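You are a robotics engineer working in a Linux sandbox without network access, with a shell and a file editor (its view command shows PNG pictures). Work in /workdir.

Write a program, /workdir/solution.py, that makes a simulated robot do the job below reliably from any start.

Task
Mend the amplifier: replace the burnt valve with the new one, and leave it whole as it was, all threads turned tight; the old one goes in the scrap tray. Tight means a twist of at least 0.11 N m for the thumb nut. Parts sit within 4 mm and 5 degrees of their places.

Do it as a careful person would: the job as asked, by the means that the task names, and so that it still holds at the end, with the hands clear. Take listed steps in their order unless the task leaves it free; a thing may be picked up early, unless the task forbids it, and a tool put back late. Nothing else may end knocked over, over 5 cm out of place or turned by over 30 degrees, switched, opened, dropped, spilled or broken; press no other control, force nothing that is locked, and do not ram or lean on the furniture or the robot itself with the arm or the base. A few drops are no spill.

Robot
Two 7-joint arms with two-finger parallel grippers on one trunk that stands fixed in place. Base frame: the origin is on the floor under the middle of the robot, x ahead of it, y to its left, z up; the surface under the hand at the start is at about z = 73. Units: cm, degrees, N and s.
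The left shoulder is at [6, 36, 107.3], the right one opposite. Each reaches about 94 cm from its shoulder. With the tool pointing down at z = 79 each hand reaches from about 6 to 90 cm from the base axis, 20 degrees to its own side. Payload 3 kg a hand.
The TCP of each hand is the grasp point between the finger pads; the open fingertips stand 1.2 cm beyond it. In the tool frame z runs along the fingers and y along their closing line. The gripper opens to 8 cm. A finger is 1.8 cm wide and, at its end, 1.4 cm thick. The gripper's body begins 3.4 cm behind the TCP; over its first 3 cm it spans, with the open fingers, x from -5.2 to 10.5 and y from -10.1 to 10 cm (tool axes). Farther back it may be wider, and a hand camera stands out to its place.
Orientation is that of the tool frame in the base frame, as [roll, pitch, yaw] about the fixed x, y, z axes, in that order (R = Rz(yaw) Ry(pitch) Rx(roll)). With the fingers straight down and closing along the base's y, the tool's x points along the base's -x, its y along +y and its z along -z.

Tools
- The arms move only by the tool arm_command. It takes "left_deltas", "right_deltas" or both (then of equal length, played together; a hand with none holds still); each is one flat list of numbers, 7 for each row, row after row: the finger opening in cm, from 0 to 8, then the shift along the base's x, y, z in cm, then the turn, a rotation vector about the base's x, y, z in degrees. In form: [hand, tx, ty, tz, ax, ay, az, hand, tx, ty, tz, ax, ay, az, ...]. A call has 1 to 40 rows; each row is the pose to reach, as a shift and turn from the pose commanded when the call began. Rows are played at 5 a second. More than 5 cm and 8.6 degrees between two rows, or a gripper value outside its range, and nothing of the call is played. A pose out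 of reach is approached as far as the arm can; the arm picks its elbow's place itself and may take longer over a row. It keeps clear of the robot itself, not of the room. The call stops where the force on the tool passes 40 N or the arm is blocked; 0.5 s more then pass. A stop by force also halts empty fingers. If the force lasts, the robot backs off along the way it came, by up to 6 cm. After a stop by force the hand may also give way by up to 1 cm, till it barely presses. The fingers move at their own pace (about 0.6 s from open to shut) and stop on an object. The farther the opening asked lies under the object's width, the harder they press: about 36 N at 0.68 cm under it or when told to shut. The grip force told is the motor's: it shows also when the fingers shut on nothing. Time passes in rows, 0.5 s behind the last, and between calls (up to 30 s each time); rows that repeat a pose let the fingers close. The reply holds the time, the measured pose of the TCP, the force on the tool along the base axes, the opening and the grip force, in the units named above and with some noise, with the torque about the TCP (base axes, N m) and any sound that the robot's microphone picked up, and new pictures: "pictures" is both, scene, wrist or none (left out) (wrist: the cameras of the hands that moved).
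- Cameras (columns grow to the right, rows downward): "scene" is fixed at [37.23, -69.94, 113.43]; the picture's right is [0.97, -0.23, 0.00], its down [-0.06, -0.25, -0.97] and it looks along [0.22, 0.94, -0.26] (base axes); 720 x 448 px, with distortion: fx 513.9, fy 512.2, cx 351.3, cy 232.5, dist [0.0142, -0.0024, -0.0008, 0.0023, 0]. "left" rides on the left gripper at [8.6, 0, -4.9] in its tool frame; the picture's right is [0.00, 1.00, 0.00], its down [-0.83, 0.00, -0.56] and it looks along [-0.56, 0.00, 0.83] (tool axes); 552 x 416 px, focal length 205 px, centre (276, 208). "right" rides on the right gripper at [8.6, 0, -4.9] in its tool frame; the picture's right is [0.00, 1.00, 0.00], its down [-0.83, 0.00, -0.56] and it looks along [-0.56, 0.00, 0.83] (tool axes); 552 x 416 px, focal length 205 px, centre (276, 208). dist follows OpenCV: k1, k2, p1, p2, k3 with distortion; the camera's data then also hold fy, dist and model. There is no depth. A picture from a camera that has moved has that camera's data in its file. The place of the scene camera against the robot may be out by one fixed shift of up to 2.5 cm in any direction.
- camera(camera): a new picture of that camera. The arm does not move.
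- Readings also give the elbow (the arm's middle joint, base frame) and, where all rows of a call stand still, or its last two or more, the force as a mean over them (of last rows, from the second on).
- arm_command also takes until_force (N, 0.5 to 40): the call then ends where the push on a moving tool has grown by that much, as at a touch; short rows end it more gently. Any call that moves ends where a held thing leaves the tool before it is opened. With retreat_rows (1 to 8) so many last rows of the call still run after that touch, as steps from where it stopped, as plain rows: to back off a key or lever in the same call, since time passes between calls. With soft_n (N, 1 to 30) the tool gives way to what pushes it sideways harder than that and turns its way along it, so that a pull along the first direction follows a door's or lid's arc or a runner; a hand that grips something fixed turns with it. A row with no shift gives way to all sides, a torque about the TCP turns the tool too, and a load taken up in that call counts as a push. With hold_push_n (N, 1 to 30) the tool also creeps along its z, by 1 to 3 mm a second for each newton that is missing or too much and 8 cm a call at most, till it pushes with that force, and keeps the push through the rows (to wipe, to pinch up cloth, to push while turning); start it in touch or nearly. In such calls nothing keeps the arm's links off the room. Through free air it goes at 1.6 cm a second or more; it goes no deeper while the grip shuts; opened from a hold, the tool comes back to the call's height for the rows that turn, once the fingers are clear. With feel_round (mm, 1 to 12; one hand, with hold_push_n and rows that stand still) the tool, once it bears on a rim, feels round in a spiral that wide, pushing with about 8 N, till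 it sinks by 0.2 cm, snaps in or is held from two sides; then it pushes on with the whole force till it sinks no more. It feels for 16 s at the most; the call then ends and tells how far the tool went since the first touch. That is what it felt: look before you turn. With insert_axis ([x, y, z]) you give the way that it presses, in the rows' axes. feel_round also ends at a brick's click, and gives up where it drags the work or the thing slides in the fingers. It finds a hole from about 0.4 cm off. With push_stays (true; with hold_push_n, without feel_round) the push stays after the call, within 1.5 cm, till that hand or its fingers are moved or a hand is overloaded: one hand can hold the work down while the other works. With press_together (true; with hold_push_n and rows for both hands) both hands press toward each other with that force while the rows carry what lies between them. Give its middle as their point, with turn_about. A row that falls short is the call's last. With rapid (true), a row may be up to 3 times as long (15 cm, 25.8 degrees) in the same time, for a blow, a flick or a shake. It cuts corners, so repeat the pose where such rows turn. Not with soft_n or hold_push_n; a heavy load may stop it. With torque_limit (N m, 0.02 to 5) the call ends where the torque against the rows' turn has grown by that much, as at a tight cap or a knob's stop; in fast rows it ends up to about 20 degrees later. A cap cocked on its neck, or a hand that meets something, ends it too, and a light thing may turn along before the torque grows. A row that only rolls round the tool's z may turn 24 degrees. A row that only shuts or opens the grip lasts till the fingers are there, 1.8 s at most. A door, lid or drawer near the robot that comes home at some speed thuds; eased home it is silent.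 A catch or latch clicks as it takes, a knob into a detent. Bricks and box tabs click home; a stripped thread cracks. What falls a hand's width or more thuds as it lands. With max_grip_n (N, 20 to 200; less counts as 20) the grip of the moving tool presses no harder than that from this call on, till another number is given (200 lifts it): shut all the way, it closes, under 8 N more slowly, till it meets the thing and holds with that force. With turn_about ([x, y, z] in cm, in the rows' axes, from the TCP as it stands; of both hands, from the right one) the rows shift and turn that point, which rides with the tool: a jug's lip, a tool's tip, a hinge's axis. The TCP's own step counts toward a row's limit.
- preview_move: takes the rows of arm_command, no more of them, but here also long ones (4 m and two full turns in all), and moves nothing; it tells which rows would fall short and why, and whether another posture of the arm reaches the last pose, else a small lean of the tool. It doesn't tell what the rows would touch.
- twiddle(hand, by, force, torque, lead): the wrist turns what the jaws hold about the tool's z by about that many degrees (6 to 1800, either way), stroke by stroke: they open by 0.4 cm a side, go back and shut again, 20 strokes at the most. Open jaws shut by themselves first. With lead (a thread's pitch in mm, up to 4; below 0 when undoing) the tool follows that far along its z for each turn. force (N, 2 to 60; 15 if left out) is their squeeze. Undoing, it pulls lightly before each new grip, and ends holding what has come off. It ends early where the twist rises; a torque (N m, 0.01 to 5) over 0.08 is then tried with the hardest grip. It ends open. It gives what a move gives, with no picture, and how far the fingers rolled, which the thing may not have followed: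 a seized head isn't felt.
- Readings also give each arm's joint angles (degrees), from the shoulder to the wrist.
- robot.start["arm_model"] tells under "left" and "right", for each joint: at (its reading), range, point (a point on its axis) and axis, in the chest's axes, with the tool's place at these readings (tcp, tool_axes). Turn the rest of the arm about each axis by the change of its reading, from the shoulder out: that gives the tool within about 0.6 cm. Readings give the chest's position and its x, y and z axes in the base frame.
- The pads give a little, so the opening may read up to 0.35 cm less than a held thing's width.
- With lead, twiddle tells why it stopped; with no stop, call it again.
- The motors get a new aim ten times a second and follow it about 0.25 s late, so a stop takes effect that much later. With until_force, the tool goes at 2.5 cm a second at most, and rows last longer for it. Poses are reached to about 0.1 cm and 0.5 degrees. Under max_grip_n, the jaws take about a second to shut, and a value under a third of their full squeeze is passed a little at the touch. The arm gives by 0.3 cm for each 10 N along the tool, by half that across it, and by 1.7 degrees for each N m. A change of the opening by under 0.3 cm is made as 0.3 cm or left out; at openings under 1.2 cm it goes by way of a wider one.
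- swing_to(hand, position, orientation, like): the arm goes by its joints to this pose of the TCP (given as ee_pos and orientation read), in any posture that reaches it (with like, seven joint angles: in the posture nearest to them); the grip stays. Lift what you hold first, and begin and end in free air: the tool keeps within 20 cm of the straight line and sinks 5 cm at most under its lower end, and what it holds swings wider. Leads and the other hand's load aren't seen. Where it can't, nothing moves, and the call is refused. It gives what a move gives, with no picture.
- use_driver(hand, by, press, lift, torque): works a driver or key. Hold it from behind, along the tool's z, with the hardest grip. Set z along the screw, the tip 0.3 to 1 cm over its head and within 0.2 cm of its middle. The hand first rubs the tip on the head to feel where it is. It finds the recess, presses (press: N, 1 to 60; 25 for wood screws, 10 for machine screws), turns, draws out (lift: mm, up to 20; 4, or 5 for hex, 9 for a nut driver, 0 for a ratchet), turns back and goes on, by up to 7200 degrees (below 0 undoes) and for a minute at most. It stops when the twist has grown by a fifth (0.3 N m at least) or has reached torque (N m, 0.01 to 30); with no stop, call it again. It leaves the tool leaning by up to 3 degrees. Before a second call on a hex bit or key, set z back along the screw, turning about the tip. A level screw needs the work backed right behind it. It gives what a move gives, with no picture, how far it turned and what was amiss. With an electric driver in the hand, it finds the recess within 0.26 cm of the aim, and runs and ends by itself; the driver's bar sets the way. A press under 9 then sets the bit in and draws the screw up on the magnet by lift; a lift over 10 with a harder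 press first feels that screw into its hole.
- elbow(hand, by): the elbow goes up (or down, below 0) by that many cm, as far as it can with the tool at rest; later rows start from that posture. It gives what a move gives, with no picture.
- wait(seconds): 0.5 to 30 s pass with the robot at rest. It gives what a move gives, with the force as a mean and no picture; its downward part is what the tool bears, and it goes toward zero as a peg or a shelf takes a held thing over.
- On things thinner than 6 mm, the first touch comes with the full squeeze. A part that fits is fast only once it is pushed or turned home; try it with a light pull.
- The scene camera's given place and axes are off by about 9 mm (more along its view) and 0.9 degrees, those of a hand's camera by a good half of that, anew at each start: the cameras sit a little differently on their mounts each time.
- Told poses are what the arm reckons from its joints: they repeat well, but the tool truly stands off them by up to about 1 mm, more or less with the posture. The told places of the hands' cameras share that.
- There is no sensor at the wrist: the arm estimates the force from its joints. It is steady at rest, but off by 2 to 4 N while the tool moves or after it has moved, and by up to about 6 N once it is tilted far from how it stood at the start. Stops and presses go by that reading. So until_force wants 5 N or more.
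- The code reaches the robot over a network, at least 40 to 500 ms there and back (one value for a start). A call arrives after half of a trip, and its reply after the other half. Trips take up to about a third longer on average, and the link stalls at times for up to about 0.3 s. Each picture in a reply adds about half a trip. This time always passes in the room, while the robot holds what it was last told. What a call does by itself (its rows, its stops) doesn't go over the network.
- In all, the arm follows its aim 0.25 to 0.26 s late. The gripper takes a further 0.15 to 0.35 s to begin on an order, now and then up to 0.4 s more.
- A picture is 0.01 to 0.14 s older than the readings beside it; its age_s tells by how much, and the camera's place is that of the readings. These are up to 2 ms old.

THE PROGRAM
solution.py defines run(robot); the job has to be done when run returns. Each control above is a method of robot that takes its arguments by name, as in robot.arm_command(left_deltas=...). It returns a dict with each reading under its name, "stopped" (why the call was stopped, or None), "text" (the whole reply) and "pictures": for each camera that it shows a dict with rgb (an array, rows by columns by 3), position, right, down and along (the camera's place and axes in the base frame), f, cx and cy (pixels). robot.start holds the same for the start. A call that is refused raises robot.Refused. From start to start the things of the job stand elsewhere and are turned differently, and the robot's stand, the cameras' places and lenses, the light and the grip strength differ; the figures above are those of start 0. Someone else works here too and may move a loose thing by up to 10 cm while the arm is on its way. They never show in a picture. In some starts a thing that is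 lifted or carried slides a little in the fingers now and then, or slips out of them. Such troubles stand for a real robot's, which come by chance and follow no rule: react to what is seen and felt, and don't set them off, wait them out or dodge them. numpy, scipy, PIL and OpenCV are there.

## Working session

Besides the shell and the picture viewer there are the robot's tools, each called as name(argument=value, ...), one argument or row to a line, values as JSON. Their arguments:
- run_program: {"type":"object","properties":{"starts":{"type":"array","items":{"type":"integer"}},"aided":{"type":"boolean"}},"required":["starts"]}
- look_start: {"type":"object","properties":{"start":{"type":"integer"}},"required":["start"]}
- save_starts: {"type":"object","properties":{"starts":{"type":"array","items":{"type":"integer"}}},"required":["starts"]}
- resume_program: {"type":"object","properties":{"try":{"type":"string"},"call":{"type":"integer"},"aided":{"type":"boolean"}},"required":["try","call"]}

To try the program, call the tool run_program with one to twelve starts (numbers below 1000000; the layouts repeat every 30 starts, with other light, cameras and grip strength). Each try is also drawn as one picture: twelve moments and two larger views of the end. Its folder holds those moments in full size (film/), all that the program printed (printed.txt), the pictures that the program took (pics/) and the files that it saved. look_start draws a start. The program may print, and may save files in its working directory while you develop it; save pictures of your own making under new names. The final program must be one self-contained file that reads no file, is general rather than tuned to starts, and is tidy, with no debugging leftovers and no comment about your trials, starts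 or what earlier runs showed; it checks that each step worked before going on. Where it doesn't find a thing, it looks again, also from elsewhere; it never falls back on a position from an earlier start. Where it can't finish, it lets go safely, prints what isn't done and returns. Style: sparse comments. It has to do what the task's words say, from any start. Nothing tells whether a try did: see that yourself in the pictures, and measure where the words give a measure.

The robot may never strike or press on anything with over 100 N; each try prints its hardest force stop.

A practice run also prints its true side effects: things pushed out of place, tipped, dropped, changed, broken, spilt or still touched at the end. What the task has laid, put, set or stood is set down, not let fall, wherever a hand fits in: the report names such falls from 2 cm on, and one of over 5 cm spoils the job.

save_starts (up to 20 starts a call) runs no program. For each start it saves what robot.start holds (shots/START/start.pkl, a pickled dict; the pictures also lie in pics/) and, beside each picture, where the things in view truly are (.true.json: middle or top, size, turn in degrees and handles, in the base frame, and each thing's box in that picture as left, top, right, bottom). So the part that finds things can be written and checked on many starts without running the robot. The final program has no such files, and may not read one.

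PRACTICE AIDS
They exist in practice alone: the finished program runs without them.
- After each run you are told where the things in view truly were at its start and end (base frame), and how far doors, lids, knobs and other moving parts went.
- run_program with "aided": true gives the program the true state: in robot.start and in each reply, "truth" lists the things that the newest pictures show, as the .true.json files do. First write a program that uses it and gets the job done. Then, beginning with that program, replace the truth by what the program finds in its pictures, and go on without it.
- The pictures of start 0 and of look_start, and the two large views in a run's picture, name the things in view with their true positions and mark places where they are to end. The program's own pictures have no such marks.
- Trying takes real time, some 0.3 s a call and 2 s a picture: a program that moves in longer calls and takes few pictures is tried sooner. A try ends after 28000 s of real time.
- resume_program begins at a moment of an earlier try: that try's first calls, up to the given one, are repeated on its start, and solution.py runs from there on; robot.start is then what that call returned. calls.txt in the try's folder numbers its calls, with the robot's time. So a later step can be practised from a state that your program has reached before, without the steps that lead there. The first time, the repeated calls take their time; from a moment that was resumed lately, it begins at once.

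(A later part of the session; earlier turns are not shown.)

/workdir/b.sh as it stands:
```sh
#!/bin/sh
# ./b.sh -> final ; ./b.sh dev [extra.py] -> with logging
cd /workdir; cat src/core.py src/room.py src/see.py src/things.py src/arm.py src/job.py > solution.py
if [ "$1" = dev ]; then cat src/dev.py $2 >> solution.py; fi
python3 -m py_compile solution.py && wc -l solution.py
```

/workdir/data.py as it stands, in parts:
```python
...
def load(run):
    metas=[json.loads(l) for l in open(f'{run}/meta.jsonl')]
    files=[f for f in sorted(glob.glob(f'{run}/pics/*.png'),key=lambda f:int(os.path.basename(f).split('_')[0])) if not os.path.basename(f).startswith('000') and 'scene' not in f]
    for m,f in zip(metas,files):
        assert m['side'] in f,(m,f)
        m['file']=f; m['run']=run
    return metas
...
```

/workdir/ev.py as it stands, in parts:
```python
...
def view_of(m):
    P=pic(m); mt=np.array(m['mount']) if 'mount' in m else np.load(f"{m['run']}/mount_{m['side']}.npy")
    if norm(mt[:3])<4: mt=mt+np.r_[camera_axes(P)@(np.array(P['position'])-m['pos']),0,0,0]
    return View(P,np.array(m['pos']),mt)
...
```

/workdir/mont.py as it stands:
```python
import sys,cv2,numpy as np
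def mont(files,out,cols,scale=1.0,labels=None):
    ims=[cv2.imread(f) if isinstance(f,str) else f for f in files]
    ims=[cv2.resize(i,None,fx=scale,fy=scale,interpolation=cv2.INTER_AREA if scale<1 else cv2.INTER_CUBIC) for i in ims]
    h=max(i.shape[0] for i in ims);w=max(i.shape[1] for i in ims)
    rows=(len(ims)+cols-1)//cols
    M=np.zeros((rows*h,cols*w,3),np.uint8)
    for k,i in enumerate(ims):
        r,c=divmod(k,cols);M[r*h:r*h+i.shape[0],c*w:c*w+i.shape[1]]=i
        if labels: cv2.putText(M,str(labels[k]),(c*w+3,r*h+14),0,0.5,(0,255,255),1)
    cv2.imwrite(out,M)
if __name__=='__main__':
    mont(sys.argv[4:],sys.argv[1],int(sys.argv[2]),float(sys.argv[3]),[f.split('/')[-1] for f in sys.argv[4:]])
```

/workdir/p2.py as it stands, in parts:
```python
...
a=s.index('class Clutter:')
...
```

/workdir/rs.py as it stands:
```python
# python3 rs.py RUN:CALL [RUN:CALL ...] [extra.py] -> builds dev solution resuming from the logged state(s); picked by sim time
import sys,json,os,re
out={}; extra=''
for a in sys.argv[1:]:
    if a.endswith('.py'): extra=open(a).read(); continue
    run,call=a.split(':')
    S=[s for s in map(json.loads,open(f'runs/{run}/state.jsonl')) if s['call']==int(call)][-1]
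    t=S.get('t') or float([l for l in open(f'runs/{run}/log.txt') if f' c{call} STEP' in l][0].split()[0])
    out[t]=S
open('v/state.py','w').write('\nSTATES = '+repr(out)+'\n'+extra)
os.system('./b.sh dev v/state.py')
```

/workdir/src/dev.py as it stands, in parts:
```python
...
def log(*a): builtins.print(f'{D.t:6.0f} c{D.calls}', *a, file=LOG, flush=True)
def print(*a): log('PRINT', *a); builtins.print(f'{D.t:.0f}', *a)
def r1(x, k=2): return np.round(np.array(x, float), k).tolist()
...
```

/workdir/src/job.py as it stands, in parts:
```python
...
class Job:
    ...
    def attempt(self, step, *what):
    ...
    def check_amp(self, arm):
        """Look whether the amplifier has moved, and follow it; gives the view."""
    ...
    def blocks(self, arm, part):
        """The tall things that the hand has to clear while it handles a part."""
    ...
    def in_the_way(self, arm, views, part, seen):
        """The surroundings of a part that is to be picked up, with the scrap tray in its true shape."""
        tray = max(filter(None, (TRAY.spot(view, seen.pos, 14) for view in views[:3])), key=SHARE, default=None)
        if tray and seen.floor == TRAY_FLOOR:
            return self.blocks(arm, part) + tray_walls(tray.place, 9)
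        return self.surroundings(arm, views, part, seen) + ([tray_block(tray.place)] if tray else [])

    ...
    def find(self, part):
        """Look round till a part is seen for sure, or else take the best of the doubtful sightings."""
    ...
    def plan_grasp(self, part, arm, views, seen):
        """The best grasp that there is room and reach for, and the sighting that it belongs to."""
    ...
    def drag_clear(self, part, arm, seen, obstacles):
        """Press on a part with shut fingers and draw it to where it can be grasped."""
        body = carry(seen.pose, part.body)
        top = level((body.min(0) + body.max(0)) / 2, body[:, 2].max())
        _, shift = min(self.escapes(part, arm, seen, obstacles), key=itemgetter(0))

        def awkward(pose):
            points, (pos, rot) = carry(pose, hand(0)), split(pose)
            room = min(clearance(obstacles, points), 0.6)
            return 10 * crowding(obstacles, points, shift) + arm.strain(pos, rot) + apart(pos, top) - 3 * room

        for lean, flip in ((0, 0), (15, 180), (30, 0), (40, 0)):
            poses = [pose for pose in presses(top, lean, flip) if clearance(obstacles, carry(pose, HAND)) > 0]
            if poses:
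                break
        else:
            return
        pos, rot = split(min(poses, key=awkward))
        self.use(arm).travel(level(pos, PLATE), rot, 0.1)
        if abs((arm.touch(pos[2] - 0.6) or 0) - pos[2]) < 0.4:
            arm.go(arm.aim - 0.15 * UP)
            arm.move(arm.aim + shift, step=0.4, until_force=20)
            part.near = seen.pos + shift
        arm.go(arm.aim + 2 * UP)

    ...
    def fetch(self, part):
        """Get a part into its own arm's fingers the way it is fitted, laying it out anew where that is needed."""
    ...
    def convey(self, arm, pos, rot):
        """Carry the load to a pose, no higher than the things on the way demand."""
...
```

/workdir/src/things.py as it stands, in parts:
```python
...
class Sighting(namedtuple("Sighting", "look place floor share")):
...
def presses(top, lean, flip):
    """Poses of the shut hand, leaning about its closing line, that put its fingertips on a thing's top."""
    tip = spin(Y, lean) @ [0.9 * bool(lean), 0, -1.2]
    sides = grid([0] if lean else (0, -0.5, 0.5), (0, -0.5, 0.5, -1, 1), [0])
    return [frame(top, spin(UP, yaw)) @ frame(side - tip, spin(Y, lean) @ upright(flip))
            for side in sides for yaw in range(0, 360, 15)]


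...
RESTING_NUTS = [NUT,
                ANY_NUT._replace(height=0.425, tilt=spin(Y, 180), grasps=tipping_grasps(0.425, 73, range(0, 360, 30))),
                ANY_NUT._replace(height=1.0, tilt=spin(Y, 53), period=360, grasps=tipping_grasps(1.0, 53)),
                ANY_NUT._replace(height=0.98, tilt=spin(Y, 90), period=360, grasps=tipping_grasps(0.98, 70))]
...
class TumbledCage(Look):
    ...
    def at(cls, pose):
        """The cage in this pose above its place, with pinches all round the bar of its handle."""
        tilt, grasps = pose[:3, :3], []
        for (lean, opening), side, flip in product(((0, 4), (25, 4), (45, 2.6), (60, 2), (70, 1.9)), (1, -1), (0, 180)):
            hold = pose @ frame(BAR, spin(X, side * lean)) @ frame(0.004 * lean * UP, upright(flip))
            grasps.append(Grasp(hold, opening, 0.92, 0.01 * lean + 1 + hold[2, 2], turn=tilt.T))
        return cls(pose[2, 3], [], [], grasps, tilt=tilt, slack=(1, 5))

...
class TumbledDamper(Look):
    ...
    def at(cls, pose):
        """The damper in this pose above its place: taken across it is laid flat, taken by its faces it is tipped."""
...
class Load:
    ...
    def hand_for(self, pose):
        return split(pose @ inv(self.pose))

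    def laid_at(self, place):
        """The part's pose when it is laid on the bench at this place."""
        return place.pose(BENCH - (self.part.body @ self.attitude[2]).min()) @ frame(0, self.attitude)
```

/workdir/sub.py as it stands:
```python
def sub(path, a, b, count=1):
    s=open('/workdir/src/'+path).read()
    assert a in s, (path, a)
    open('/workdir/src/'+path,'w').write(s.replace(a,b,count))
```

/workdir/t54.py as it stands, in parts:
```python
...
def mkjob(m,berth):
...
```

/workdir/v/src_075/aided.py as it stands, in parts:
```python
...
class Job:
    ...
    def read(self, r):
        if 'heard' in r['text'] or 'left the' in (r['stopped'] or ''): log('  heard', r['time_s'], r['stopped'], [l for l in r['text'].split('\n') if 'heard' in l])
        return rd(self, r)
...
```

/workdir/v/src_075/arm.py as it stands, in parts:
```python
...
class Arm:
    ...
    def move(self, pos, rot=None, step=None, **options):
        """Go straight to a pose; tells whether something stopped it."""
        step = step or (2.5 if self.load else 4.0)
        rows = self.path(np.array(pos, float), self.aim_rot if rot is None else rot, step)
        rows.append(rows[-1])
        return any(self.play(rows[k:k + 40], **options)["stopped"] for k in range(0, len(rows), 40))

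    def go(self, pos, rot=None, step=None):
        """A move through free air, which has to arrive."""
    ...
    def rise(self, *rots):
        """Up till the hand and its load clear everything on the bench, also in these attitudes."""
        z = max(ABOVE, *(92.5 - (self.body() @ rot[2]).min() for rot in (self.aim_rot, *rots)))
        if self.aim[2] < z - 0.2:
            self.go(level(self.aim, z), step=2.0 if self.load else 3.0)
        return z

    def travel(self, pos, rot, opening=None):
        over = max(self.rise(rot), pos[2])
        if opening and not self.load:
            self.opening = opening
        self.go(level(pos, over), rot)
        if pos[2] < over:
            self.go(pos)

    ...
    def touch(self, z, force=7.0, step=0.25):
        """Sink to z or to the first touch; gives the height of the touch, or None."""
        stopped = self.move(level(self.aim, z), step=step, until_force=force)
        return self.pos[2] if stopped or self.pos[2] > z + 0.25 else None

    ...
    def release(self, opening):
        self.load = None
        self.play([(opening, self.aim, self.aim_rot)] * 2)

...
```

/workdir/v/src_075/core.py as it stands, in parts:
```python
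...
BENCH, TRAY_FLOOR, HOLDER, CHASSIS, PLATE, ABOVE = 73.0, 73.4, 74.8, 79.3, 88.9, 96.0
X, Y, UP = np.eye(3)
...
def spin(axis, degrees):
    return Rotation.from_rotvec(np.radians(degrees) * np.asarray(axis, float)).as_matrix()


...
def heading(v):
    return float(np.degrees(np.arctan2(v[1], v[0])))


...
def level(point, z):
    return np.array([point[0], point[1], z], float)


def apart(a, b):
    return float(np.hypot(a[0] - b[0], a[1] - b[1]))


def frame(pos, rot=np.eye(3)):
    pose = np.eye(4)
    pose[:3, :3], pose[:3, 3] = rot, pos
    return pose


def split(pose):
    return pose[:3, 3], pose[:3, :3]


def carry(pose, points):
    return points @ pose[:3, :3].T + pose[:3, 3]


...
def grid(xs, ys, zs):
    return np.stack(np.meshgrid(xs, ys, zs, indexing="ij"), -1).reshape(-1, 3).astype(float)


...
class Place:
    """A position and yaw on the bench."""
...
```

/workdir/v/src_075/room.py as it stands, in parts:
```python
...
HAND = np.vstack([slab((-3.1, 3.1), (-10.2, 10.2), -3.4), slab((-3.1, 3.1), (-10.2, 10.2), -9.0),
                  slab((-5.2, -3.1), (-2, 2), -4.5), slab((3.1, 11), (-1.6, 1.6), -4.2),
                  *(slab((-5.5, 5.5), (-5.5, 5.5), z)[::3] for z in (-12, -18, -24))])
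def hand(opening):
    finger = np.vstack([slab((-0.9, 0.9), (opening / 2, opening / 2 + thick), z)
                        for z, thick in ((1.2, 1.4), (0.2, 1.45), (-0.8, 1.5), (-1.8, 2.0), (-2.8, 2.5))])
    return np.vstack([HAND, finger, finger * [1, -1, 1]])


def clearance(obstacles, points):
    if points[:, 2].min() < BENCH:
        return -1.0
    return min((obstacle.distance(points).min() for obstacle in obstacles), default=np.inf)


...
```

```bash
cd /workdir && python3 - <<'EOF'
from sub import sub
sub('job.py','((0, 0), (15, 180), (30, 0), (40, 0))','((0, 0), (15, 180), (24, 180), (30, 0), (40, 0))')
EOF
cat > e30.py <<'EOF'

def lay(j, part, place, lift=0):
    arm = j.fetch(part); load = arm.load
    pos, rot = load.hand_for(load.laid_at(place))
    j.convey(arm, pos + 4.5 * UP, rot)
    arm.touch(pos[2] - 0.8 + lift, step=0.3)
    arm.release(load.grasp.opening)
    part.berth, part.near, part.yaw = place, place.at(z=BENCH + 1), place.yaw
    arm.go(arm.aim + 4 * UP, step=1.2); log('LAID', part.name, r1(place.xy))

def nook(j, nut, x, gap):
    arm = nut.arm; s = arm.sign
    lay(j, nut, Place(arm.amp.at(x, 19.5), -90))
    pose = frame(arm.amp.at(x, 19.5, 74.3), spin(UP, 90)) @ presses(np.zeros(3), 24, 180)[0]
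    pos, rot = split(pose)
    arm.travel(level(pos, 82), rot, 0.1)
    log('touch', arm.touch(pos[2] - 0.6), pos[2]); arm.go(arm.aim - 0.15 * UP)
    arm.move(arm.aim - (19.5 - 12.6 - gap) * Y, step=0.4, until_force=15)
    arm.go(arm.aim + 2 * UP); arm.rise()
    nut.near, nut.berth = arm.amp.at(x, 12.6 + gap, 74), None
    log('NOOK', r1(nut.near))

def experiment(robot):
    j = Job(robot)
    j.check_amp(j.left)
    j.attempt(lambda: lay(j, j.cage, Place([49.5, 41.6], 0)))
    log('RESULT', j.attempt(j.put_back, j.damper))
    log('RESULT', j.attempt(j.put_back, j.cage))
    nut = j.nuts[0]
    globals()['TRIES'] = 4
    for x, gap in ((-1, 1.05), (8.5, 1.2)):
        j.attempt(nook, j, nut, x, gap)
        log('RESULT', j.attempt(lambda: lay(j, nut, Place((45, 38), 0))))
    j.attempt(j.finish)
EOF
python3 rs.py 069_start1032:318 e30.py
```

```text
2102 solution.py
```

resume_program(
  try="069_start1032",
  call=318,
  aided=true,
)

```text
start 1032: the program ran to its end; ended at 1678 s after 392 calls; force stops 0; side effects: none; picture: runs/077_start1032/film.png
truly, at the start (base frame, cm): valve cage middle [58.6, 9.0, 85.5], turned -90.0 degrees; valve middle [58.6, 10.2, 83.3], turned -90.0 degrees; valve middle [42.4, 9.7, 74.5], turned -147.0 degrees; thumb nut middle [55.8, 17.8, 89.5], turned -90.0 degrees; thumb nut middle [61.4, 17.8, 89.5], turned -90.0 degrees; thumb nut middle [55.8, 0.2, 89.5], turned -90.0 degrees; thumb nut middle [61.4, 0.2, 89.5], turned -90.0 degrees; burnt valve middle [58.6, 4.4, 83.3], turned -90.0 degrees; scrap top [68.3, -14.0, 73.4], turned -90.0 degrees; valve amp middle [61.2, 9.0, 81.4], turned -90.0 degrees; valve holder middle [55.3, -12.5, 73.9], turned -90.0 degrees
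truly, at the end (base frame, cm): valve cage middle [58.7, 8.9, 85.5], turned -90.0 degrees; valve middle [58.6, 10.2, 83.3], turned -90.0 degrees; valve middle [58.6, 4.4, 83.3], turned -172.0 degrees; thumb nut middle [57.8, 22.7, 73.8], turned -167.0 degrees; thumb nut middle [47.6, 31.5, 73.6], turned -81.0 degrees; thumb nut middle [41.9, -13.5, 73.6], turned -88.0 degrees; thumb nut middle [47.6, -13.4, 73.6], turned -79.0 degrees; burnt valve middle [68.5, -13.8, 74.9], turned 0.0 degrees; scrap top [68.3, -14.0, 73.4], turned -90.0 degrees; saddle box middle [52.1, 55.0, 73.8], turned -94.0 degrees; open-coil pickup middle [56.8, -34.5, 74.2], turned -87.0 degrees; jack box middle [59.7, 54.8, 73.9], turned -87.0 degrees; pick tin middle [52.3, 64.5, 73.8], turned -85.0 degrees; covered pickup middle [56.8, -27.3, 74.2], turned -94.0 degrees; guitar body middle [65.7, -63.0, 77.0], turned -90.0 degrees; pin box middle [59.9, 64.2, 73.8], turned -96.0 degrees
truly, parts that move: brown parts box right back ear turns from 90 (shut) to 0 (open) degrees: 0 at the start, 0 to 0 on the way, 0 at the end; brown parts box right side turns from 90 (shut) to 0 (open) degrees: 0 at the start, 0 to 0 on the way, 0 at the end; brown parts box right front ear turns from 90 (shut) to 0 (open) degrees: -0 at the start, -0 to -0 on the way, -0 at the end
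830 Setback: the valve damper lay where no hand could grasp it
1037 Setback: the thumb nut lay where no hand could grasp it
1095 Setback: the thumb nut lay where no hand could grasp it
1153 Setback: the thumb nut lay where no hand could grasp it
1211 Setback: the thumb nut lay where no hand could grasp it
1264 Setback: the thumb nut lay where no hand could grasp it
1320 Setback: the thumb nut lay where no hand could grasp it
1374 Setback: the thumb nut lay where no hand could grasp it
1436 Setback: the thumb nut lay where no hand could grasp it
1487 Setback: the thumb nut lay where no hand could grasp it
1543 Setback: the thumb nut lay where no hand could grasp it
1601 Setback: the thumb nut lay where no hand could grasp it
1658 Setback: the thumb nut lay where no hand could grasp it
```

```bash
cd /workdir; grep -v "again\|preview every\|check_amp" runs/077_start1032/log.txt | cut -c1-170 | head -120
```

```text
   767 c321 STEP 10
   770 c323   #2 find left CAGE [59.21, 38.02, 82.7] yaw -44.9 share 0.99 | err [0.01, 0.02] z 79.3 yaw -45.0 tilt 0
   780 c331   grip left valve cage 0.91 43.8 [59.23, 38.02, 85.22] handy
   790 c335    stop left [49.53, 41.59, 85.23] touch
   793 c337 LAID valve cage [49.5, 41.6]
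   793 c337 STEP 11 valve damper
   800 c342   #6 find left DAMPER [43.04, 48.58, 74.5] yaw -0.4 share 1.00 | err [0.04, -0.02] z 73.7 yaw 0.0 tilt 0
   800 c342   make room valve damper
   803 c344   #7 find left CAGE [49.54, 41.59, 82.7] yaw 0.2 share 0.98 | err [0.04, -0.01] z 79.3 yaw 0.0 tilt 0
   805 c348   #8 berth [59.1, 38.0] -90.0
   816 c356   grip left valve cage 0.93 44.2 [49.55, 41.6, 85.13] handy
   827 c360    stop left [59.17, 38.01, 85.15] touch
   830 c362 PRINT Setback: the valve damper lay where no hand could grasp it
   844 c370   #12 find left DAMPER [43.08, 48.5, 74.5] yaw -0.4 share 1.00 | err [0.08, -0.1] z 73.7 yaw 0.0 tilt 0
   855 c378   grip left valve damper 3.94 44.3 [43.03, 48.53, 74.44] handy
   863 c382   #15 hold  pose [0.0, 0.0, -0.1] 0.0 now ([-0.03, 0.01, -0.04], 0.2) | true [0.04, 0.05, 0.69] tilt 0
   872 c386    stop left [58.64, 7.2, 87.98] touch
   875 c389 RESULT True
   875 c389 STEP 12 valve cage
   883 c394   #18 find left CAGE [59.19, 38.06, 82.7] yaw -89.9 share 0.88 | err [-0.01, -0.04] z 79.3 yaw -90.0 tilt 0
   894 c402   grip left valve cage 0.92 44.3 [59.15, 38.12, 85.19] handy
   902 c406   #21 hold  pose [0.0, 0.0, 2.5] 0.0 now ([-0.13, 0.0, 2.5], -0.0) | true [-0.11, 0.06, 5.87] tilt 0
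   917 c411    stop left [58.63, 9.01, 91.37] touch
   920 c414 RESULT True
   920 c414 STEP 13  thumb nut  
   924 c416   #23 find left ANY_NUT [46.79, 25.49, 73.8] yaw 0.0 share 0.98 | err [0.29, 0.09] z 73.6 yaw -81.0 tilt 0
   935 c423   #25 inspect 0 NUT [46.54, 25.39, 73.88] yaw 0.0 share 0.85 | err [0.04, -0.01] z 73.6 yaw -81.0 tilt 0
   951 c433   grip left thumb nut 1.83 44.5 [46.5, 25.38, 74.4] handy
   964 c438    stop left [57.6, 28.43, 75.31] touch
   967 c440 LAID thumb nut [57.62, 28.48]
   979 c444    stop left [57.65, 28.27, 76.24] touch
   979 c444 touch 76.24 75.76231752793933
   984 c446    resid left [0.01, 0.36, 0.07] [0.2, -0.1, 0.2] [58.0, 22.0, 76.0] q [-13.0, 34.4, 24.1, 128.5, 32.3, 19.4, -113.5]
   985 c447    resid left [0.0, 0.35, -0.06] [0.2, 0.0, 0.3] [58.0, 22.0, 78.0] q [-13.2, 31.4, 24.3, 129.6, 32.1, 21.3, -112.3]
   987 c448 NOOK [57.62, 22.63, 74.0]
   987 c448 STEP 14
   995 c454   #30 find left ANY_NUT [57.79, 22.68, 73.8] yaw 0.0 share 1.00 | err [-0.01, -0.02] z 73.8 yaw -167.0 tilt 53
  1011 c461   #32 inspect 2 ? [57.84, 22.43, 74.0] yaw 284.0 share 0.68 | err [0.04, -0.27] z 73.8 yaw -167.0 tilt 53
  1011 c461   make room thumb nut
  1036 c465    stop left [57.86, 22.16, 79.86] touch
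  1037 c466   dragged thumb nut [57.81, 22.09, 81.85] [57.79, 22.68, 73.8]
  1037 c466 PRINT Setback: the thumb nut lay where no hand could grasp it
  1053 c476   #35 find left ANY_NUT [57.79, 22.68, 73.8] yaw 0.0 share 1.00 | err [-0.01, -0.02] z 73.8 yaw -167.0 tilt 53
  1069 c483   #37 inspect 2 ? [57.84, 22.48, 74.0] yaw 283.5 share 0.68 | err [0.04, -0.22] z 73.8 yaw -167.0 tilt 53
  1069 c483   make room thumb nut
  1094 c487    stop left [57.86, 22.25, 79.81] touch
  1095 c488   dragged thumb nut [57.81, 22.23, 81.78] [57.79, 22.68, 73.8]
  1095 c488 PRINT Setback: the thumb nut lay where no hand could grasp it
  1111 c498   #40 find left ANY_NUT [58.01, 22.78, 73.8] yaw 0.0 share 1.00 | err [0.21, 0.08] z 73.8 yaw -167.0 tilt 53
  1126 c505   #42 inspect 2 ? [57.81, 22.48, 74.0] yaw 284.0 share 0.68 | err [0.01, -0.22] z 73.8 yaw -167.0 tilt 53
  1126 c505   make room thumb nut
  1152 c509    stop left [57.84, 22.23, 79.84] touch
  1153 c510   dragged thumb nut [57.84, 22.2, 81.8] [58.01, 22.78, 73.8]
  1153 c510 PRINT Setback: the thumb nut lay where no hand could grasp it
  1169 c520   #45 find left ANY_NUT [57.88, 22.78, 73.8] yaw 0.0 share 1.00 | err [0.08, 0.08] z 73.8 yaw -167.0 tilt 53
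  1185 c527   #47 inspect 2 ? [57.83, 22.43, 74.0] yaw 280.5 share 0.70 | err [0.03, -0.27] z 73.8 yaw -167.0 tilt 53
  1185 c527   make room thumb nut
  1210 c531    stop left [57.83, 22.16, 79.87] touch
  1211 c532   dragged thumb nut [57.82, 22.12, 81.85] [57.88, 22.78, 73.8]
  1211 c532 PRINT Setback: the thumb nut lay where no hand could grasp it
  1211 c532 RESULT False
  1211 c532 STEP 15  thumb nut  
  1221 c539   #50 find left ANY_NUT [57.76, 22.73, 73.8] yaw 0.0 share 1.00 | err [-0.04, 0.03] z 73.8 yaw -167.0 tilt 53
  1237 c546   #52 inspect 2 ? [57.86, 22.43, 74.0] yaw 284.0 share 0.66 | err [0.06, -0.27] z 73.8 yaw -167.0 tilt 53
  1237 c546   make room thumb nut
  1263 c550    stop left [57.85, 22.16, 79.85] touch
  1264 c551   dragged thumb nut [57.85, 22.13, 81.81] [57.76, 22.73, 73.8]
  1264 c551 PRINT Setback: the thumb nut lay where no hand could grasp it
  1280 c561   #55 find left ANY_NUT [58.06, 22.78, 73.8] yaw 0.0 share 1.00 | err [0.26, 0.08] z 73.8 yaw -167.0 tilt 53
  1295 c568   #57 inspect 2 ? [57.86, 22.43, 74.0] yaw 287.0 share 0.68 | err [0.06, -0.27] z 73.8 yaw -167.0 tilt 53
  1295 c568   make room thumb nut
  1319 c572    stop left [57.84, 22.14, 79.87] touch
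  1320 c573   dragged thumb nut [57.84, 22.12, 81.81] [58.06, 22.78, 73.8]
  1320 c573 PRINT Setback: the thumb nut lay where no hand could grasp it
  1335 c583   #60 find left ANY_NUT [57.97, 22.82, 73.8] yaw 0.0 share 1.00 | err [0.17, 0.12] z 73.8 yaw -167.0 tilt 53
  1350 c590   #62 inspect 2 ? [57.82, 22.42, 74.0] yaw 284.0 share 0.67 | err [0.02, -0.28] z 73.8 yaw -167.0 tilt 53
  1350 c590   make room thumb nut
  1372 c594    stop left [57.83, 22.19, 79.83] touch
  1374 c595   dragged thumb nut [57.83, 22.18, 81.81] [57.97, 22.82, 73.8]
  1374 c595 PRINT Setback: the thumb nut lay where no hand could grasp it
  1390 c605   #65 find left ANY_NUT [57.82, 22.66, 73.8] yaw 0.0 share 1.00 | err [0.02, -0.04] z 73.8 yaw -167.0 tilt 53
  1406 c612   #67 inspect 2 ? [57.87, 22.46, 74.0] yaw 284.0 share 0.65 | err [0.07, -0.24] z 73.8 yaw -167.0 tilt 53
  1406 c612   make room thumb nut
  1435 c616    stop left [57.9, 22.13, 79.87] touch
  1436 c617   dragged thumb nut [57.9, 22.13, 81.83] [57.82, 22.66, 73.8]
  1436 c617 PRINT Setback: the thumb nut lay where no hand could grasp it
  1436 c617 STEP 16
  1446 c624   #70 find left ANY_NUT [57.97, 22.68, 73.8] yaw 0.0 share 1.00 | err [0.17, -0.02] z 73.8 yaw -167.0 tilt 53
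  1462 c631   #72 inspect 2 ? [57.82, 22.43, 74.0] yaw 283.5 share 0.67 | err [0.02, -0.27] z 73.8 yaw -167.0 tilt 53
  1462 c631   make room thumb nut
  1486 c635    stop left [57.8, 22.22, 79.83] touch
  1487 c636   dragged thumb nut [57.8, 22.18, 81.77] [57.97, 22.68, 73.8]
  1487 c636 PRINT Setback: the thumb nut lay where no hand could grasp it
  1503 c646   #75 find left ANY_NUT [57.94, 22.73, 73.8] yaw 0.0 share 1.00 | err [0.14, 0.03] z 73.8 yaw -167.0 tilt 53
  1518 c653   #77 inspect 2 ? [57.84, 22.43, 74.0] yaw 284.0 share 0.69 | err [0.04, -0.27] z 73.8 yaw -167.0 tilt 53
  1518 c653   make room thumb nut
  1542 c657    stop left [57.85, 22.24, 79.83] touch
  1543 c658   dragged thumb nut [57.76, 22.12, 81.83] [57.94, 22.73, 73.8]
  1543 c658 PRINT Setback: the thumb nut lay where no hand could grasp it
  1560 c668   #80 find left ANY_NUT [57.95, 22.82, 73.8] yaw 0.0 share 1.00 | err [0.15, 0.12] z 73.8 yaw -167.0 tilt 53
  1576 c675   #82 inspect 2 ? [57.85, 22.47, 74.0] yaw 283.5 share 0.69 | err [0.05, -0.23] z 73.8 yaw -167.0 tilt 53
  1576 c675   make room thumb nut
  1600 c679    stop left [57.91, 22.24, 79.81] touch
  1601 c680   dragged thumb nut [57.93, 22.2, 81.82] [57.95, 22.82, 73.8]
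  1601 c680 PRINT Setback: the thumb nut lay where no hand could grasp it
  1616 c690   #85 find left ANY_NUT [57.94, 22.78, 73.8] yaw 0.0 share 1.00 | err [0.14, 0.08] z 73.8 yaw -167.0 tilt 53
  1632 c697   #87 inspect 2 ? [57.84, 22.43, 74.0] yaw 283.5 share 0.69 | err [0.04, -0.27] z 73.8 yaw -167.0 tilt 53
  1632 c697   make room thumb nut
  1657 c701    stop left [57.85, 22.18, 79.82] touch
  1658 c702   dragged thumb nut [57.82, 22.11, 81.84] [57.94, 22.78, 73.8]
  1658 c702 PRINT Setback: the thumb nut lay where no hand could grasp it
  1658 c702 RESULT False
  1658 c702 STEP 17
  1668 c706   NUTS [(-167.0, 73.8), (-81.0, 73.6), (-88.0, 73.6), (-79.0, 73.6)]
  1678 c710 END cpu 137
```

```bash
cd /workdir && python3 - <<'EOF'
from sub import sub
sub('things.py','''    sides = grid([0] if lean else (0, -0.5, 0.5), (0, -0.5, 0.5, -1, 1), [0])
''','''    sides = grid((0, 0.4, 0.8, 1.1) if lean else (0, -0.5, 0.5), (0, -0.5, 0.5, -1, 1), [0])
''')
sub('job.py','''        for lean, flip in ((0, 0), (15, 180), (24, 180), (30, 0), (40, 0)):
            poses = [pose for pose in presses(top, lean, flip) if clearance(obstacles, carry(pose, HAND)) > 0]
            if poses:
                break
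        else:
            return
''','''        def fits(pose):
            return clearance(walls, carry(pose, hand(0))) > 0.1 and clearance(obstacles, carry(pose, HAND)) > 0

        for lean, flip in ((0, 0), (15, 180), (24, 180), (30, 0), (40, 0)):
            if poses := list(filter(fits, presses(top, lean, flip))):
                break
        else:
            return
''')
sub('job.py','''        body = carry(seen.pose, part.body)
        top = level(''','''        body, walls = carry(seen.pose, part.body), self.blocks(arm, part)
        top = level(''')
sub('job.py','''        if abs((arm.touch(pos[2] - 0.6) or 0) - pos[2]) < 0.4:
''','''        if (arm.touch(pos[2] - 1.0) or np.inf) < pos[2] + 0.4:
''')
sub('job.py','''+ apart(pos, top) - 3 * room''','''+ apart(pos + 1.2 * rot[:, 2], top) - 3 * room''')
EOF
cat > t76.py <<'EOF'
from t54 import *
M={m['n']:m for m in load('runs/077_start1032')}
J,A=mkjob(M[32],None); J.cage.fitted=True; nut=J.nuts[0]
V=[view_of(M[k]) for k in (30,31,32)]
seen=Sighting(RESTING_NUTS[2],Place([57.84,22.43],284),BENCH,1)
obs=J.in_the_way(A,V,nut,seen)
t=time.time()
try: J.drag_clear(nut,A,seen,obs); print('none')
except Stop as e:
    import traceback; f=[f for f,_ in traceback.walk_tb(e.__traceback__) if f.f_code.co_name=='drag_clear'][0].f_locals
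    print('drag',f['lean'],len(f['poses']),f['top'].round(2),f['pos'].round(2),'z',f['rot'][:,2].round(2),f['shift'].round(1),[round(float(clearance([o],carry(frame(f['pos'],f['rot']),hand(0)))),2) for o in f['obstacles']],time.time()-t)
# front of the amplifier
ims=[]
for m in list(load('runs/069_start1032'))[:14]:
    if m['amp'] and m['tag'].startswith('free_place') or 'calibrate' in m['tag'] and m['pos'][2]>105 and abs(m['pos'][1]-9)<12 and m['pos'][0]<48:
        print(m['n'],m['side'],np.round(m['pos']))
EOF
python3 t76.py
```

```text
drag 15 5 [57.84 22.48 75.04] [57.84 23.02 76.43] z [-0.   -0.26 -0.97] [-4.   6.9  0. ] [0.26, 2.58, 7.49, 2.43, 1.23, 1.09, 1.67, 18.69, 18.73, 0.19, 5.69, 0.45, 7.2] 7.000245809555054
3 left [ 45.  19. 106.]
10 right [ 45.  -1. 106.]
```

```bash
cd /workdir && cat > e31.py <<'EOF'

def lay(j, part, place, lift=0):
    arm = j.fetch(part); load = arm.load
    pos, rot = load.hand_for(load.laid_at(place))
    j.convey(arm, pos + 4.5 * UP, rot)
    arm.touch(pos[2] - 0.8 + lift, step=0.3)
    arm.release(load.grasp.opening)
    part.berth, part.near, part.yaw = place, place.at(z=BENCH + 1), place.yaw
    arm.go(arm.aim + 4 * UP, step=1.2); log('LAID', part.name, r1(place.xy))

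def nook(j, nut, start, end):
    arm = nut.arm
    start, end = arm.amp.at(*start, 74.3), arm.amp.at(*end, 74.3)
    lay(j, nut, Place(start, -90 if abs(start[0] - end[0]) < 1 else 0))
    pose = frame(start, spin(UP, heading(start - end))) @ frame([0.5, 0, 0]) @ presses(np.zeros(3), 24, 180)[0]
    pos, rot = split(pose)
    arm.travel(level(pos, 82), rot, 0.1)
    log('touch', arm.touch(pos[2] - 0.6), pos[2]); arm.go(arm.aim - 0.15 * UP)
    arm.move(arm.aim + end - start, step=0.4, until_force=15)
    arm.go(arm.aim + 2 * UP); arm.rise()
    nut.near, nut.berth = end, None
    log('NOOK', r1(nut.near))

def experiment(robot):
    j = Job(robot)
    j.damper.at_home = lambda s: True
    log('RESULT', j.attempt(j.put_back, j.cage))
    nut = j.nuts[0]
    globals()['TRIES'] = 3
    for start, end in (((-1, 20.5), (-1, 13.7)), ((8.5, 20.5), (8.5, 13.8))):
        j.attempt(nook, j, nut, start, end)
        if not j.attempt(lambda: j.plan_grasp(nut, *j.find(nut))): nut = j.nuts[1]; log('FAILED')
        nut.tried = []
    j.attempt(j.finish)
EOF
python3 rs.py 069_start1032:318 e31.py; python3 - <<'EOF'
import cv2,glob
from mont import mont
fs=['runs/075_start1047/pics/006_left.png','runs/075_start1047/pics/008_left.png','runs/075_start1047/pics/026_right.png','runs/075_start1047/pics/464_left.png']
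mont(fs,'v/a.png',2,1.3)
EOF
```

```text
2104 solution.py
```

resume_program(
  try="069_start1032",
  call=318,
  aided=true,
)

```text
start 1032: the program ran to its end; ended at 1101 s after 179 calls; force stops 1, the hardest at 40 N; side effects: none; picture: runs/078_start1032/film.png
truly, at the start (base frame, cm): valve cage middle [58.6, 9.0, 85.5], turned -90.0 degrees; valve middle [58.6, 10.2, 83.3], turned -90.0 degrees; valve middle [42.4, 9.7, 74.5], turned -147.0 degrees; thumb nut middle [55.8, 17.8, 89.5], turned -90.0 degrees; thumb nut middle [61.4, 17.8, 89.5], turned -90.0 degrees; thumb nut middle [55.8, 0.2, 89.5], turned -90.0 degrees; thumb nut middle [61.4, 0.2, 89.5], turned -90.0 degrees; burnt valve middle [58.6, 4.4, 83.3], turned -90.0 degrees; scrap top [68.3, -14.0, 73.4], turned -90.0 degrees; valve amp middle [61.2, 9.0, 81.4], turned -90.0 degrees; valve holder middle [55.3, -12.5, 73.9], turned -90.0 degrees
truly, at the end (base frame, cm): valve damper middle [43.0, 48.6, 73.7], turned 0.0 degrees; valve cage middle [58.7, 8.9, 85.5], turned -90.0 degrees; valve middle [58.6, 10.2, 83.3], turned -90.0 degrees; valve middle [58.6, 4.4, 83.3], turned -172.0 degrees; thumb nut middle [67.3, 25.8, 73.6], turned 27.0 degrees; thumb nut middle [47.6, 31.5, 73.6], turned -81.0 degrees; thumb nut middle [41.9, -13.5, 73.6], turned -88.0 degrees; thumb nut middle [47.6, -13.4, 73.6], turned -79.0 degrees; burnt valve middle [68.5, -13.8, 74.9], turned 0.0 degrees; scrap top [68.3, -14.0, 73.4], turned -90.0 degrees; saddle box middle [52.1, 55.0, 73.8], turned -94.0 degrees; open-coil pickup middle [56.8, -34.5, 74.2], turned -87.0 degrees; jack box middle [59.7, 54.8, 73.9], turned -87.0 degrees; pick tin middle [52.3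, 64.5, 73.8], turned -85.0 degrees; covered pickup middle [56.8, -27.3, 74.2], turned -94.0 degrees; guitar body middle [65.7, -63.0, 77.0], turned -90.0 degrees
truly, parts that move: brown parts box right back ear turns from 90 (shut) to 0 (open) degrees: 0 at the start, 0 to 0 on the way, 0 at the end; brown parts box right side turns from 90 (shut) to 0 (open) degrees: 0 at the start, 0 to 0 on the way, 0 at the end
991 Setback: the thumb nut slipped out of the fingers
```

```bash
cd /workdir; grep -v "again\|preview every\|check_amp" runs/078_start1032/log.txt | cut -c1-150 | head -70
```

```text
   762 c318 STEP 10 valve cage
   770 c323   #2 find left CAGE [59.21, 38.03, 82.7] yaw -44.9 share 0.99 | err [0.01, 0.03] z 79.3 yaw -45.0 tilt 0
   781 c332   grip left valve cage 0.91 43.8 [59.18, 38.06, 85.24] handy
   789 c336   #5 hold  pose [0.0, 0.0, 2.5] 0.0 now ([-0.03, 0.0, 2.5], 0.0) | true [0.01, 0.0, 5.79] tilt 1
   803 c340    stop left [58.67, 8.95, 91.41] touch
   806 c343 RESULT True
   806 c343 STEP 11  thumb nut  
   810 c345   #7 find left ANY_NUT [46.53, 25.66, 73.8] yaw 0.0 share 0.98 | err [0.03, 0.26] z 73.6 yaw -81.0 tilt 0
   821 c352   #9 inspect 0 NUT [46.53, 25.41, 73.88] yaw 0.0 share 0.84 | err [0.03, 0.01] z 73.6 yaw -81.0 tilt 0
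   837 c362   grip left thumb nut 1.83 43.4 [46.49, 25.38, 74.45] handy
   847 c366    stop left [57.62, 29.5, 74.44] touch
   851 c368 LAID thumb nut [57.62, 29.48]
   853 c369    POSTURE left True [58.0, 30.0, 96.0] [-53.0, 7.8, 60.4, 131.5, -9.2, 44.9, -121.4]
   863 c372    stop left [57.59, 29.6, 75.81] touch
   863 c372 touch 75.81 75.76231752793933
   872 c376    POSTURE left True [58.0, 23.0, 96.0] [-54.3, 11.9, 64.2, 132.1, 20.2, 40.7, -96.1]
   872 c376 NOOK [57.62, 22.68, 74.3]
   872 c376 STEP 12
   877 c378    swing left
   880 c380   #12 find left ANY_NUT [57.56, 23.1, 73.8] yaw 0.0 share 1.00 | err [-0.24, -0.1] z 73.6 yaw -171.0 tilt 0
   894 c387   #14 inspect 0 NUT [57.81, 23.15, 73.88] yaw 0.0 share 0.70 | err [0.01, -0.05] z 73.6 yaw -171.0 tilt 0
   894 c388 STEP 13  thumb nut  
   902 c391   #15 find left ANY_NUT [57.56, 23.1, 73.8] yaw 0.0 share 1.00 | err [-0.24, -0.1] z 73.6 yaw -171.0 tilt 0
   917 c398   #17 inspect 0 NUT [57.81, 23.15, 73.88] yaw 0.0 share 0.72 | err [0.01, -0.05] z 73.6 yaw -171.0 tilt 0
   924 c405   #18 berth [52.5, 34.4] 0.0
   937 c412   grip left thumb nut 1.87 44.0 [57.77, 23.16, 74.63] ([-0.0, -0.0, 1.6], 'z', [-0.0, -0.42, -0.91], 'turn', 0)
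   947 c417    stop left [52.51, 34.42, 74.62] touch
   956 c422   #21 find left ANY_NUT [52.3, 34.39, 73.8] yaw 0.0 share 1.00 | err [-0.2, -0.01] z 73.6 yaw -171.0 tilt 0
   967 c429   #23 inspect 0 NUT [52.55, 34.39, 73.88] yaw 0.0 share 0.79 | err [0.05, -0.01] z 73.6 yaw -171.0 tilt 0
   982 c438   grip left thumb nut 1.84 44.6 [52.54, 34.45, 74.44] handy
   991 c442    stop left [67.15, 29.45, 78.92] the held thing left the tool; the commanded pose is now the measured o
   991 c442 PRINT Setback: the thumb nut slipped out of the fingers
  1004 c448   #26 find left ANY_NUT [66.98, 29.27, 73.8] yaw 0.0 share 1.00 | err [-0.22, -0.13] z 73.6 yaw 113.0 tilt 0
  1014 c455   #28 inspect 0 NUT [67.28, 29.37, 73.88] yaw 0.0 share 0.82 | err [0.08, -0.03] z 73.6 yaw 113.0 tilt 0
  1027 c464   grip left thumb nut 1.86 44.3 [67.26, 29.32, 74.4] handy
  1040 c469    stop left [67.13, 29.44, 75.39] the force on the tool passed its limit at 40 N (the readings are from 
  1043 c471 LAID thumb nut [67.12, 29.48]
  1056 c475    stop left [67.14, 29.7, 75.8] touch
  1056 c475 touch 75.8 75.76231752793933
  1065 c479 NOOK [67.12, 22.78, 74.3]
  1065 c479 STEP 14
  1068 c481   #31 find left ANY_NUT [67.01, 25.67, 73.8] yaw 0.0 share 1.00 | err [-0.29, -0.13] z 73.6 yaw 27.0 tilt 0
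  1080 c488   #33 inspect 0 NUT [67.31, 25.72, 73.88] yaw 0.0 share 0.82 | err [0.01, -0.08] z 73.6 yaw 27.0 tilt 0
  1080 c489 STEP 15
  1091 c493   NUTS [(27.0, 73.6), (-81.0, 73.6), (-88.0, 73.6), (-79.0, 73.6)]
  1101 c497 END cpu 26
```

```bash
cd /workdir && python3 - <<'EOF'
s=open('e31.py').read()
a=s.index('def nook'); 
s=s[:a]+'''def nook(j, nut, start, end):
    arm = nut.arm
    start, end = arm.amp.at(*start, 74.3), arm.amp.at(*end, 74.3)
    lay(j, nut, Place(start, 0))
    pose = frame(start, spin(UP, heading(start - end))) @ presses(np.zeros(3), 24, 180)[0]
    pos, rot = split(pose)
    arm.travel(level(pos, 82), rot, 0.1)
    log('touch', arm.touch(pos[2] - 0.6), pos[2]); arm.go(arm.aim - 0.15 * UP)
    arm.move(arm.aim + end - start, step=0.4, until_force=15)
    arm.go(arm.aim + 2 * UP); arm.rise()
    nut.near, nut.berth = end, None
    log('NOOK', r1(nut.near))

def experiment(robot):
    j = Job(robot)
    j.damper.at_home = lambda s: True
    log('RESULT', j.attempt(j.put_back, j.cage))
    globals()['TRIES'] = 3
    for nut, start, end in ((j.nuts[0], (7.5, 23.5), (7.5, 13.4)), (j.nuts[1], (-1.5, 23.5), (-1.5, 13.4))):
        j.attempt(nook, j, nut, start, end)
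        if not j.attempt(lambda: j.plan_grasp(nut, *j.find(nut))): log('FAILED')
    j.attempt(j.finish)
'''
open('e32.py','w').write(s)
EOF
python3 rs.py 069_start1032:318 e32.py
```

```text
2102 solution.py
```

resume_program(
  try="069_start1032",
  call=318,
  aided=true,
)

```text
start 1032: the program ran to its end; ended at 996 s after 123 calls; force stops 0; side effects: none; picture: runs/079_start1032/film.png
truly, at the start (base frame, cm): valve cage middle [58.6, 9.0, 85.5], turned -90.0 degrees; valve middle [58.6, 10.2, 83.3], turned -90.0 degrees; valve middle [42.4, 9.7, 74.5], turned -147.0 degrees; thumb nut middle [55.8, 17.8, 89.5], turned -90.0 degrees; thumb nut middle [61.4, 17.8, 89.5], turned -90.0 degrees; thumb nut middle [55.8, 0.2, 89.5], turned -90.0 degrees; thumb nut middle [61.4, 0.2, 89.5], turned -90.0 degrees; burnt valve middle [58.6, 4.4, 83.3], turned -90.0 degrees; scrap top [68.3, -14.0, 73.4], turned -90.0 degrees; valve amp middle [61.2, 9.0, 81.4], turned -90.0 degrees; valve holder middle [55.3, -12.5, 73.9], turned -90.0 degrees
truly, at the end (base frame, cm): valve damper middle [43.0, 48.6, 73.7], turned 0.0 degrees; valve cage middle [58.7, 8.9, 85.5], turned -90.0 degrees; valve middle [58.6, 10.2, 83.3], turned -90.0 degrees; valve middle [58.6, 4.4, 83.3], turned -172.0 degrees; thumb nut middle [66.2, 23.2, 73.6], turned -81.0 degrees; thumb nut middle [57.1, 31.8, 73.6], turned -81.0 degrees; thumb nut middle [41.9, -13.5, 73.6], turned -88.0 degrees; thumb nut middle [47.6, -13.4, 73.6], turned -79.0 degrees; burnt valve middle [68.5, -13.8, 74.9], turned 0.0 degrees; scrap top [68.3, -14.0, 73.4], turned -90.0 degrees; saddle box middle [52.1, 55.0, 73.8], turned -94.0 degrees; open-coil pickup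 middle [56.8, -34.5, 74.2], turned -87.0 degrees; jack box middle [59.7, 54.8, 73.9], turned -87.0 degrees; pick tin middle [52.3, 64.5, 73.8], turned -85.0 degrees; covered pickup middle [56.8, -27.3, 74.2], turned -94.0 degrees; guitar body middle [65.7, -63.0, 77.0], turned -90.0 degrees
truly, parts that move: brown parts box right back ear turns from 90 (shut) to 0 (open) degrees: 0 at the start, 0 to 0 on the way, 0 at the end; brown parts box right side turns from 90 (shut) to 0 (open) degrees: 0 at the start, 0 to 0 on the way, 0 at the end
```

```bash
cd /workdir; grep -v "again\|preview every\|check_amp" runs/079_start1032/log.txt | cut -c1-150 | tail -n +7 | head -70
```

```text
   806 c343 STEP 11  thumb nut  
   809 c345   #7 find left ANY_NUT [46.19, 25.59, 73.8] yaw 0.0 share 0.98 | err [-0.31, 0.19] z 73.6 yaw -81.0 tilt 0
   820 c352   #9 inspect 0 NUT [46.54, 25.44, 73.88] yaw 0.0 share 0.84 | err [0.04, 0.04] z 73.6 yaw -81.0 tilt 0
   835 c361   grip left thumb nut 1.83 44.1 [46.44, 25.43, 74.38] handy
   845 c365    stop left [66.13, 32.48, 74.39] touch
   848 c367 LAID thumb nut [66.12, 32.48]
   860 c371    stop left [66.1, 32.24, 75.81] touch
   860 c371 touch 75.81 75.76231752793933
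   868 c373    resid left [0.16, 0.63, 0.11] [0.2, -0.1, 0.3] [66.0, 22.0, 76.0] q [-22.2, 47.0, 31.2, 112.0, 3.0, 25.0, -92.1]
   869 c374    resid left [-0.01, 0.6, -0.1] [0.3, 0.0, 0.3] [66.0, 22.0, 78.0] q [-23.1, 44.6, 32.3, 113.3, 3.4, 26.3, -91.7]
   870 c375    resid left [0.13, 0.63, 0.05] [0.1, -0.2, 0.4] [66.0, 22.0, 78.0] q [-23.2, 44.5, 32.4, 113.2, 3.5, 26.3, -91.8]
   872 c376    resid left [-0.05, -0.66, 0.09] [-0.4, -0.2, -0.1] [66.0, 22.0, 96.0] q [-31.5, 23.7, 43.0, 114.4, 11.5, 44.5, -89.7]
   873 c377 NOOK [66.12, 22.38, 74.3]
   873 c377 STEP 12
   876 c379   #12 find left ANY_NUT [65.88, 23.05, 73.8] yaw 0.0 share 1.00 | err [-0.32, -0.15] z 73.6 yaw -81.0 tilt 0
   890 c386   #14 inspect 0 NUT [66.23, 23.05, 73.88] yaw 0.0 share 0.69 | err [0.03, -0.15] z 73.6 yaw -81.0 tilt 0
   890 c387 STEP 13  thumb nut  
   897 c390   #15 find left ANY_NUT [47.78, 31.17, 73.8] yaw 0.0 share 0.98 | err [0.18, -0.33] z 73.6 yaw -81.0 tilt 0
   907 c397   #17 inspect 0 NUT [47.68, 31.42, 73.88] yaw 0.0 share 0.85 | err [0.08, -0.08] z 73.6 yaw -81.0 tilt 0
   923 c407   grip left thumb nut 1.89 43.8 [47.67, 31.38, 74.42] handy
   932 c411    stop left [57.19, 32.47, 74.42] touch
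   935 c413 LAID thumb nut [57.12, 32.48]
   948 c417    stop left [57.1, 32.18, 75.79] touch
   948 c417 touch 75.79 75.76231752793933
   955 c419    stop left [57.2, 22.77, 75.6] touch
   959 c421 NOOK [57.12, 22.38, 74.3]
   959 c421 STEP 14
   964 c425   #21 find left ANY_NUT [56.94, 31.66, 73.8] yaw 0.0 share 1.00 | err [-0.16, -0.14] z 73.6 yaw -81.0 tilt 0
   974 c432   #23 inspect 0 NUT [57.19, 31.76, 73.88] yaw 0.0 share 0.82 | err [0.09, -0.04] z 73.6 yaw -81.0 tilt 0
   974 c433 STEP 15
   986 c437   NUTS [(-81.0, 73.6), (-81.0, 73.6), (-88.0, 73.6), (-79.0, 73.6)]
   996 c441 END cpu 17
```

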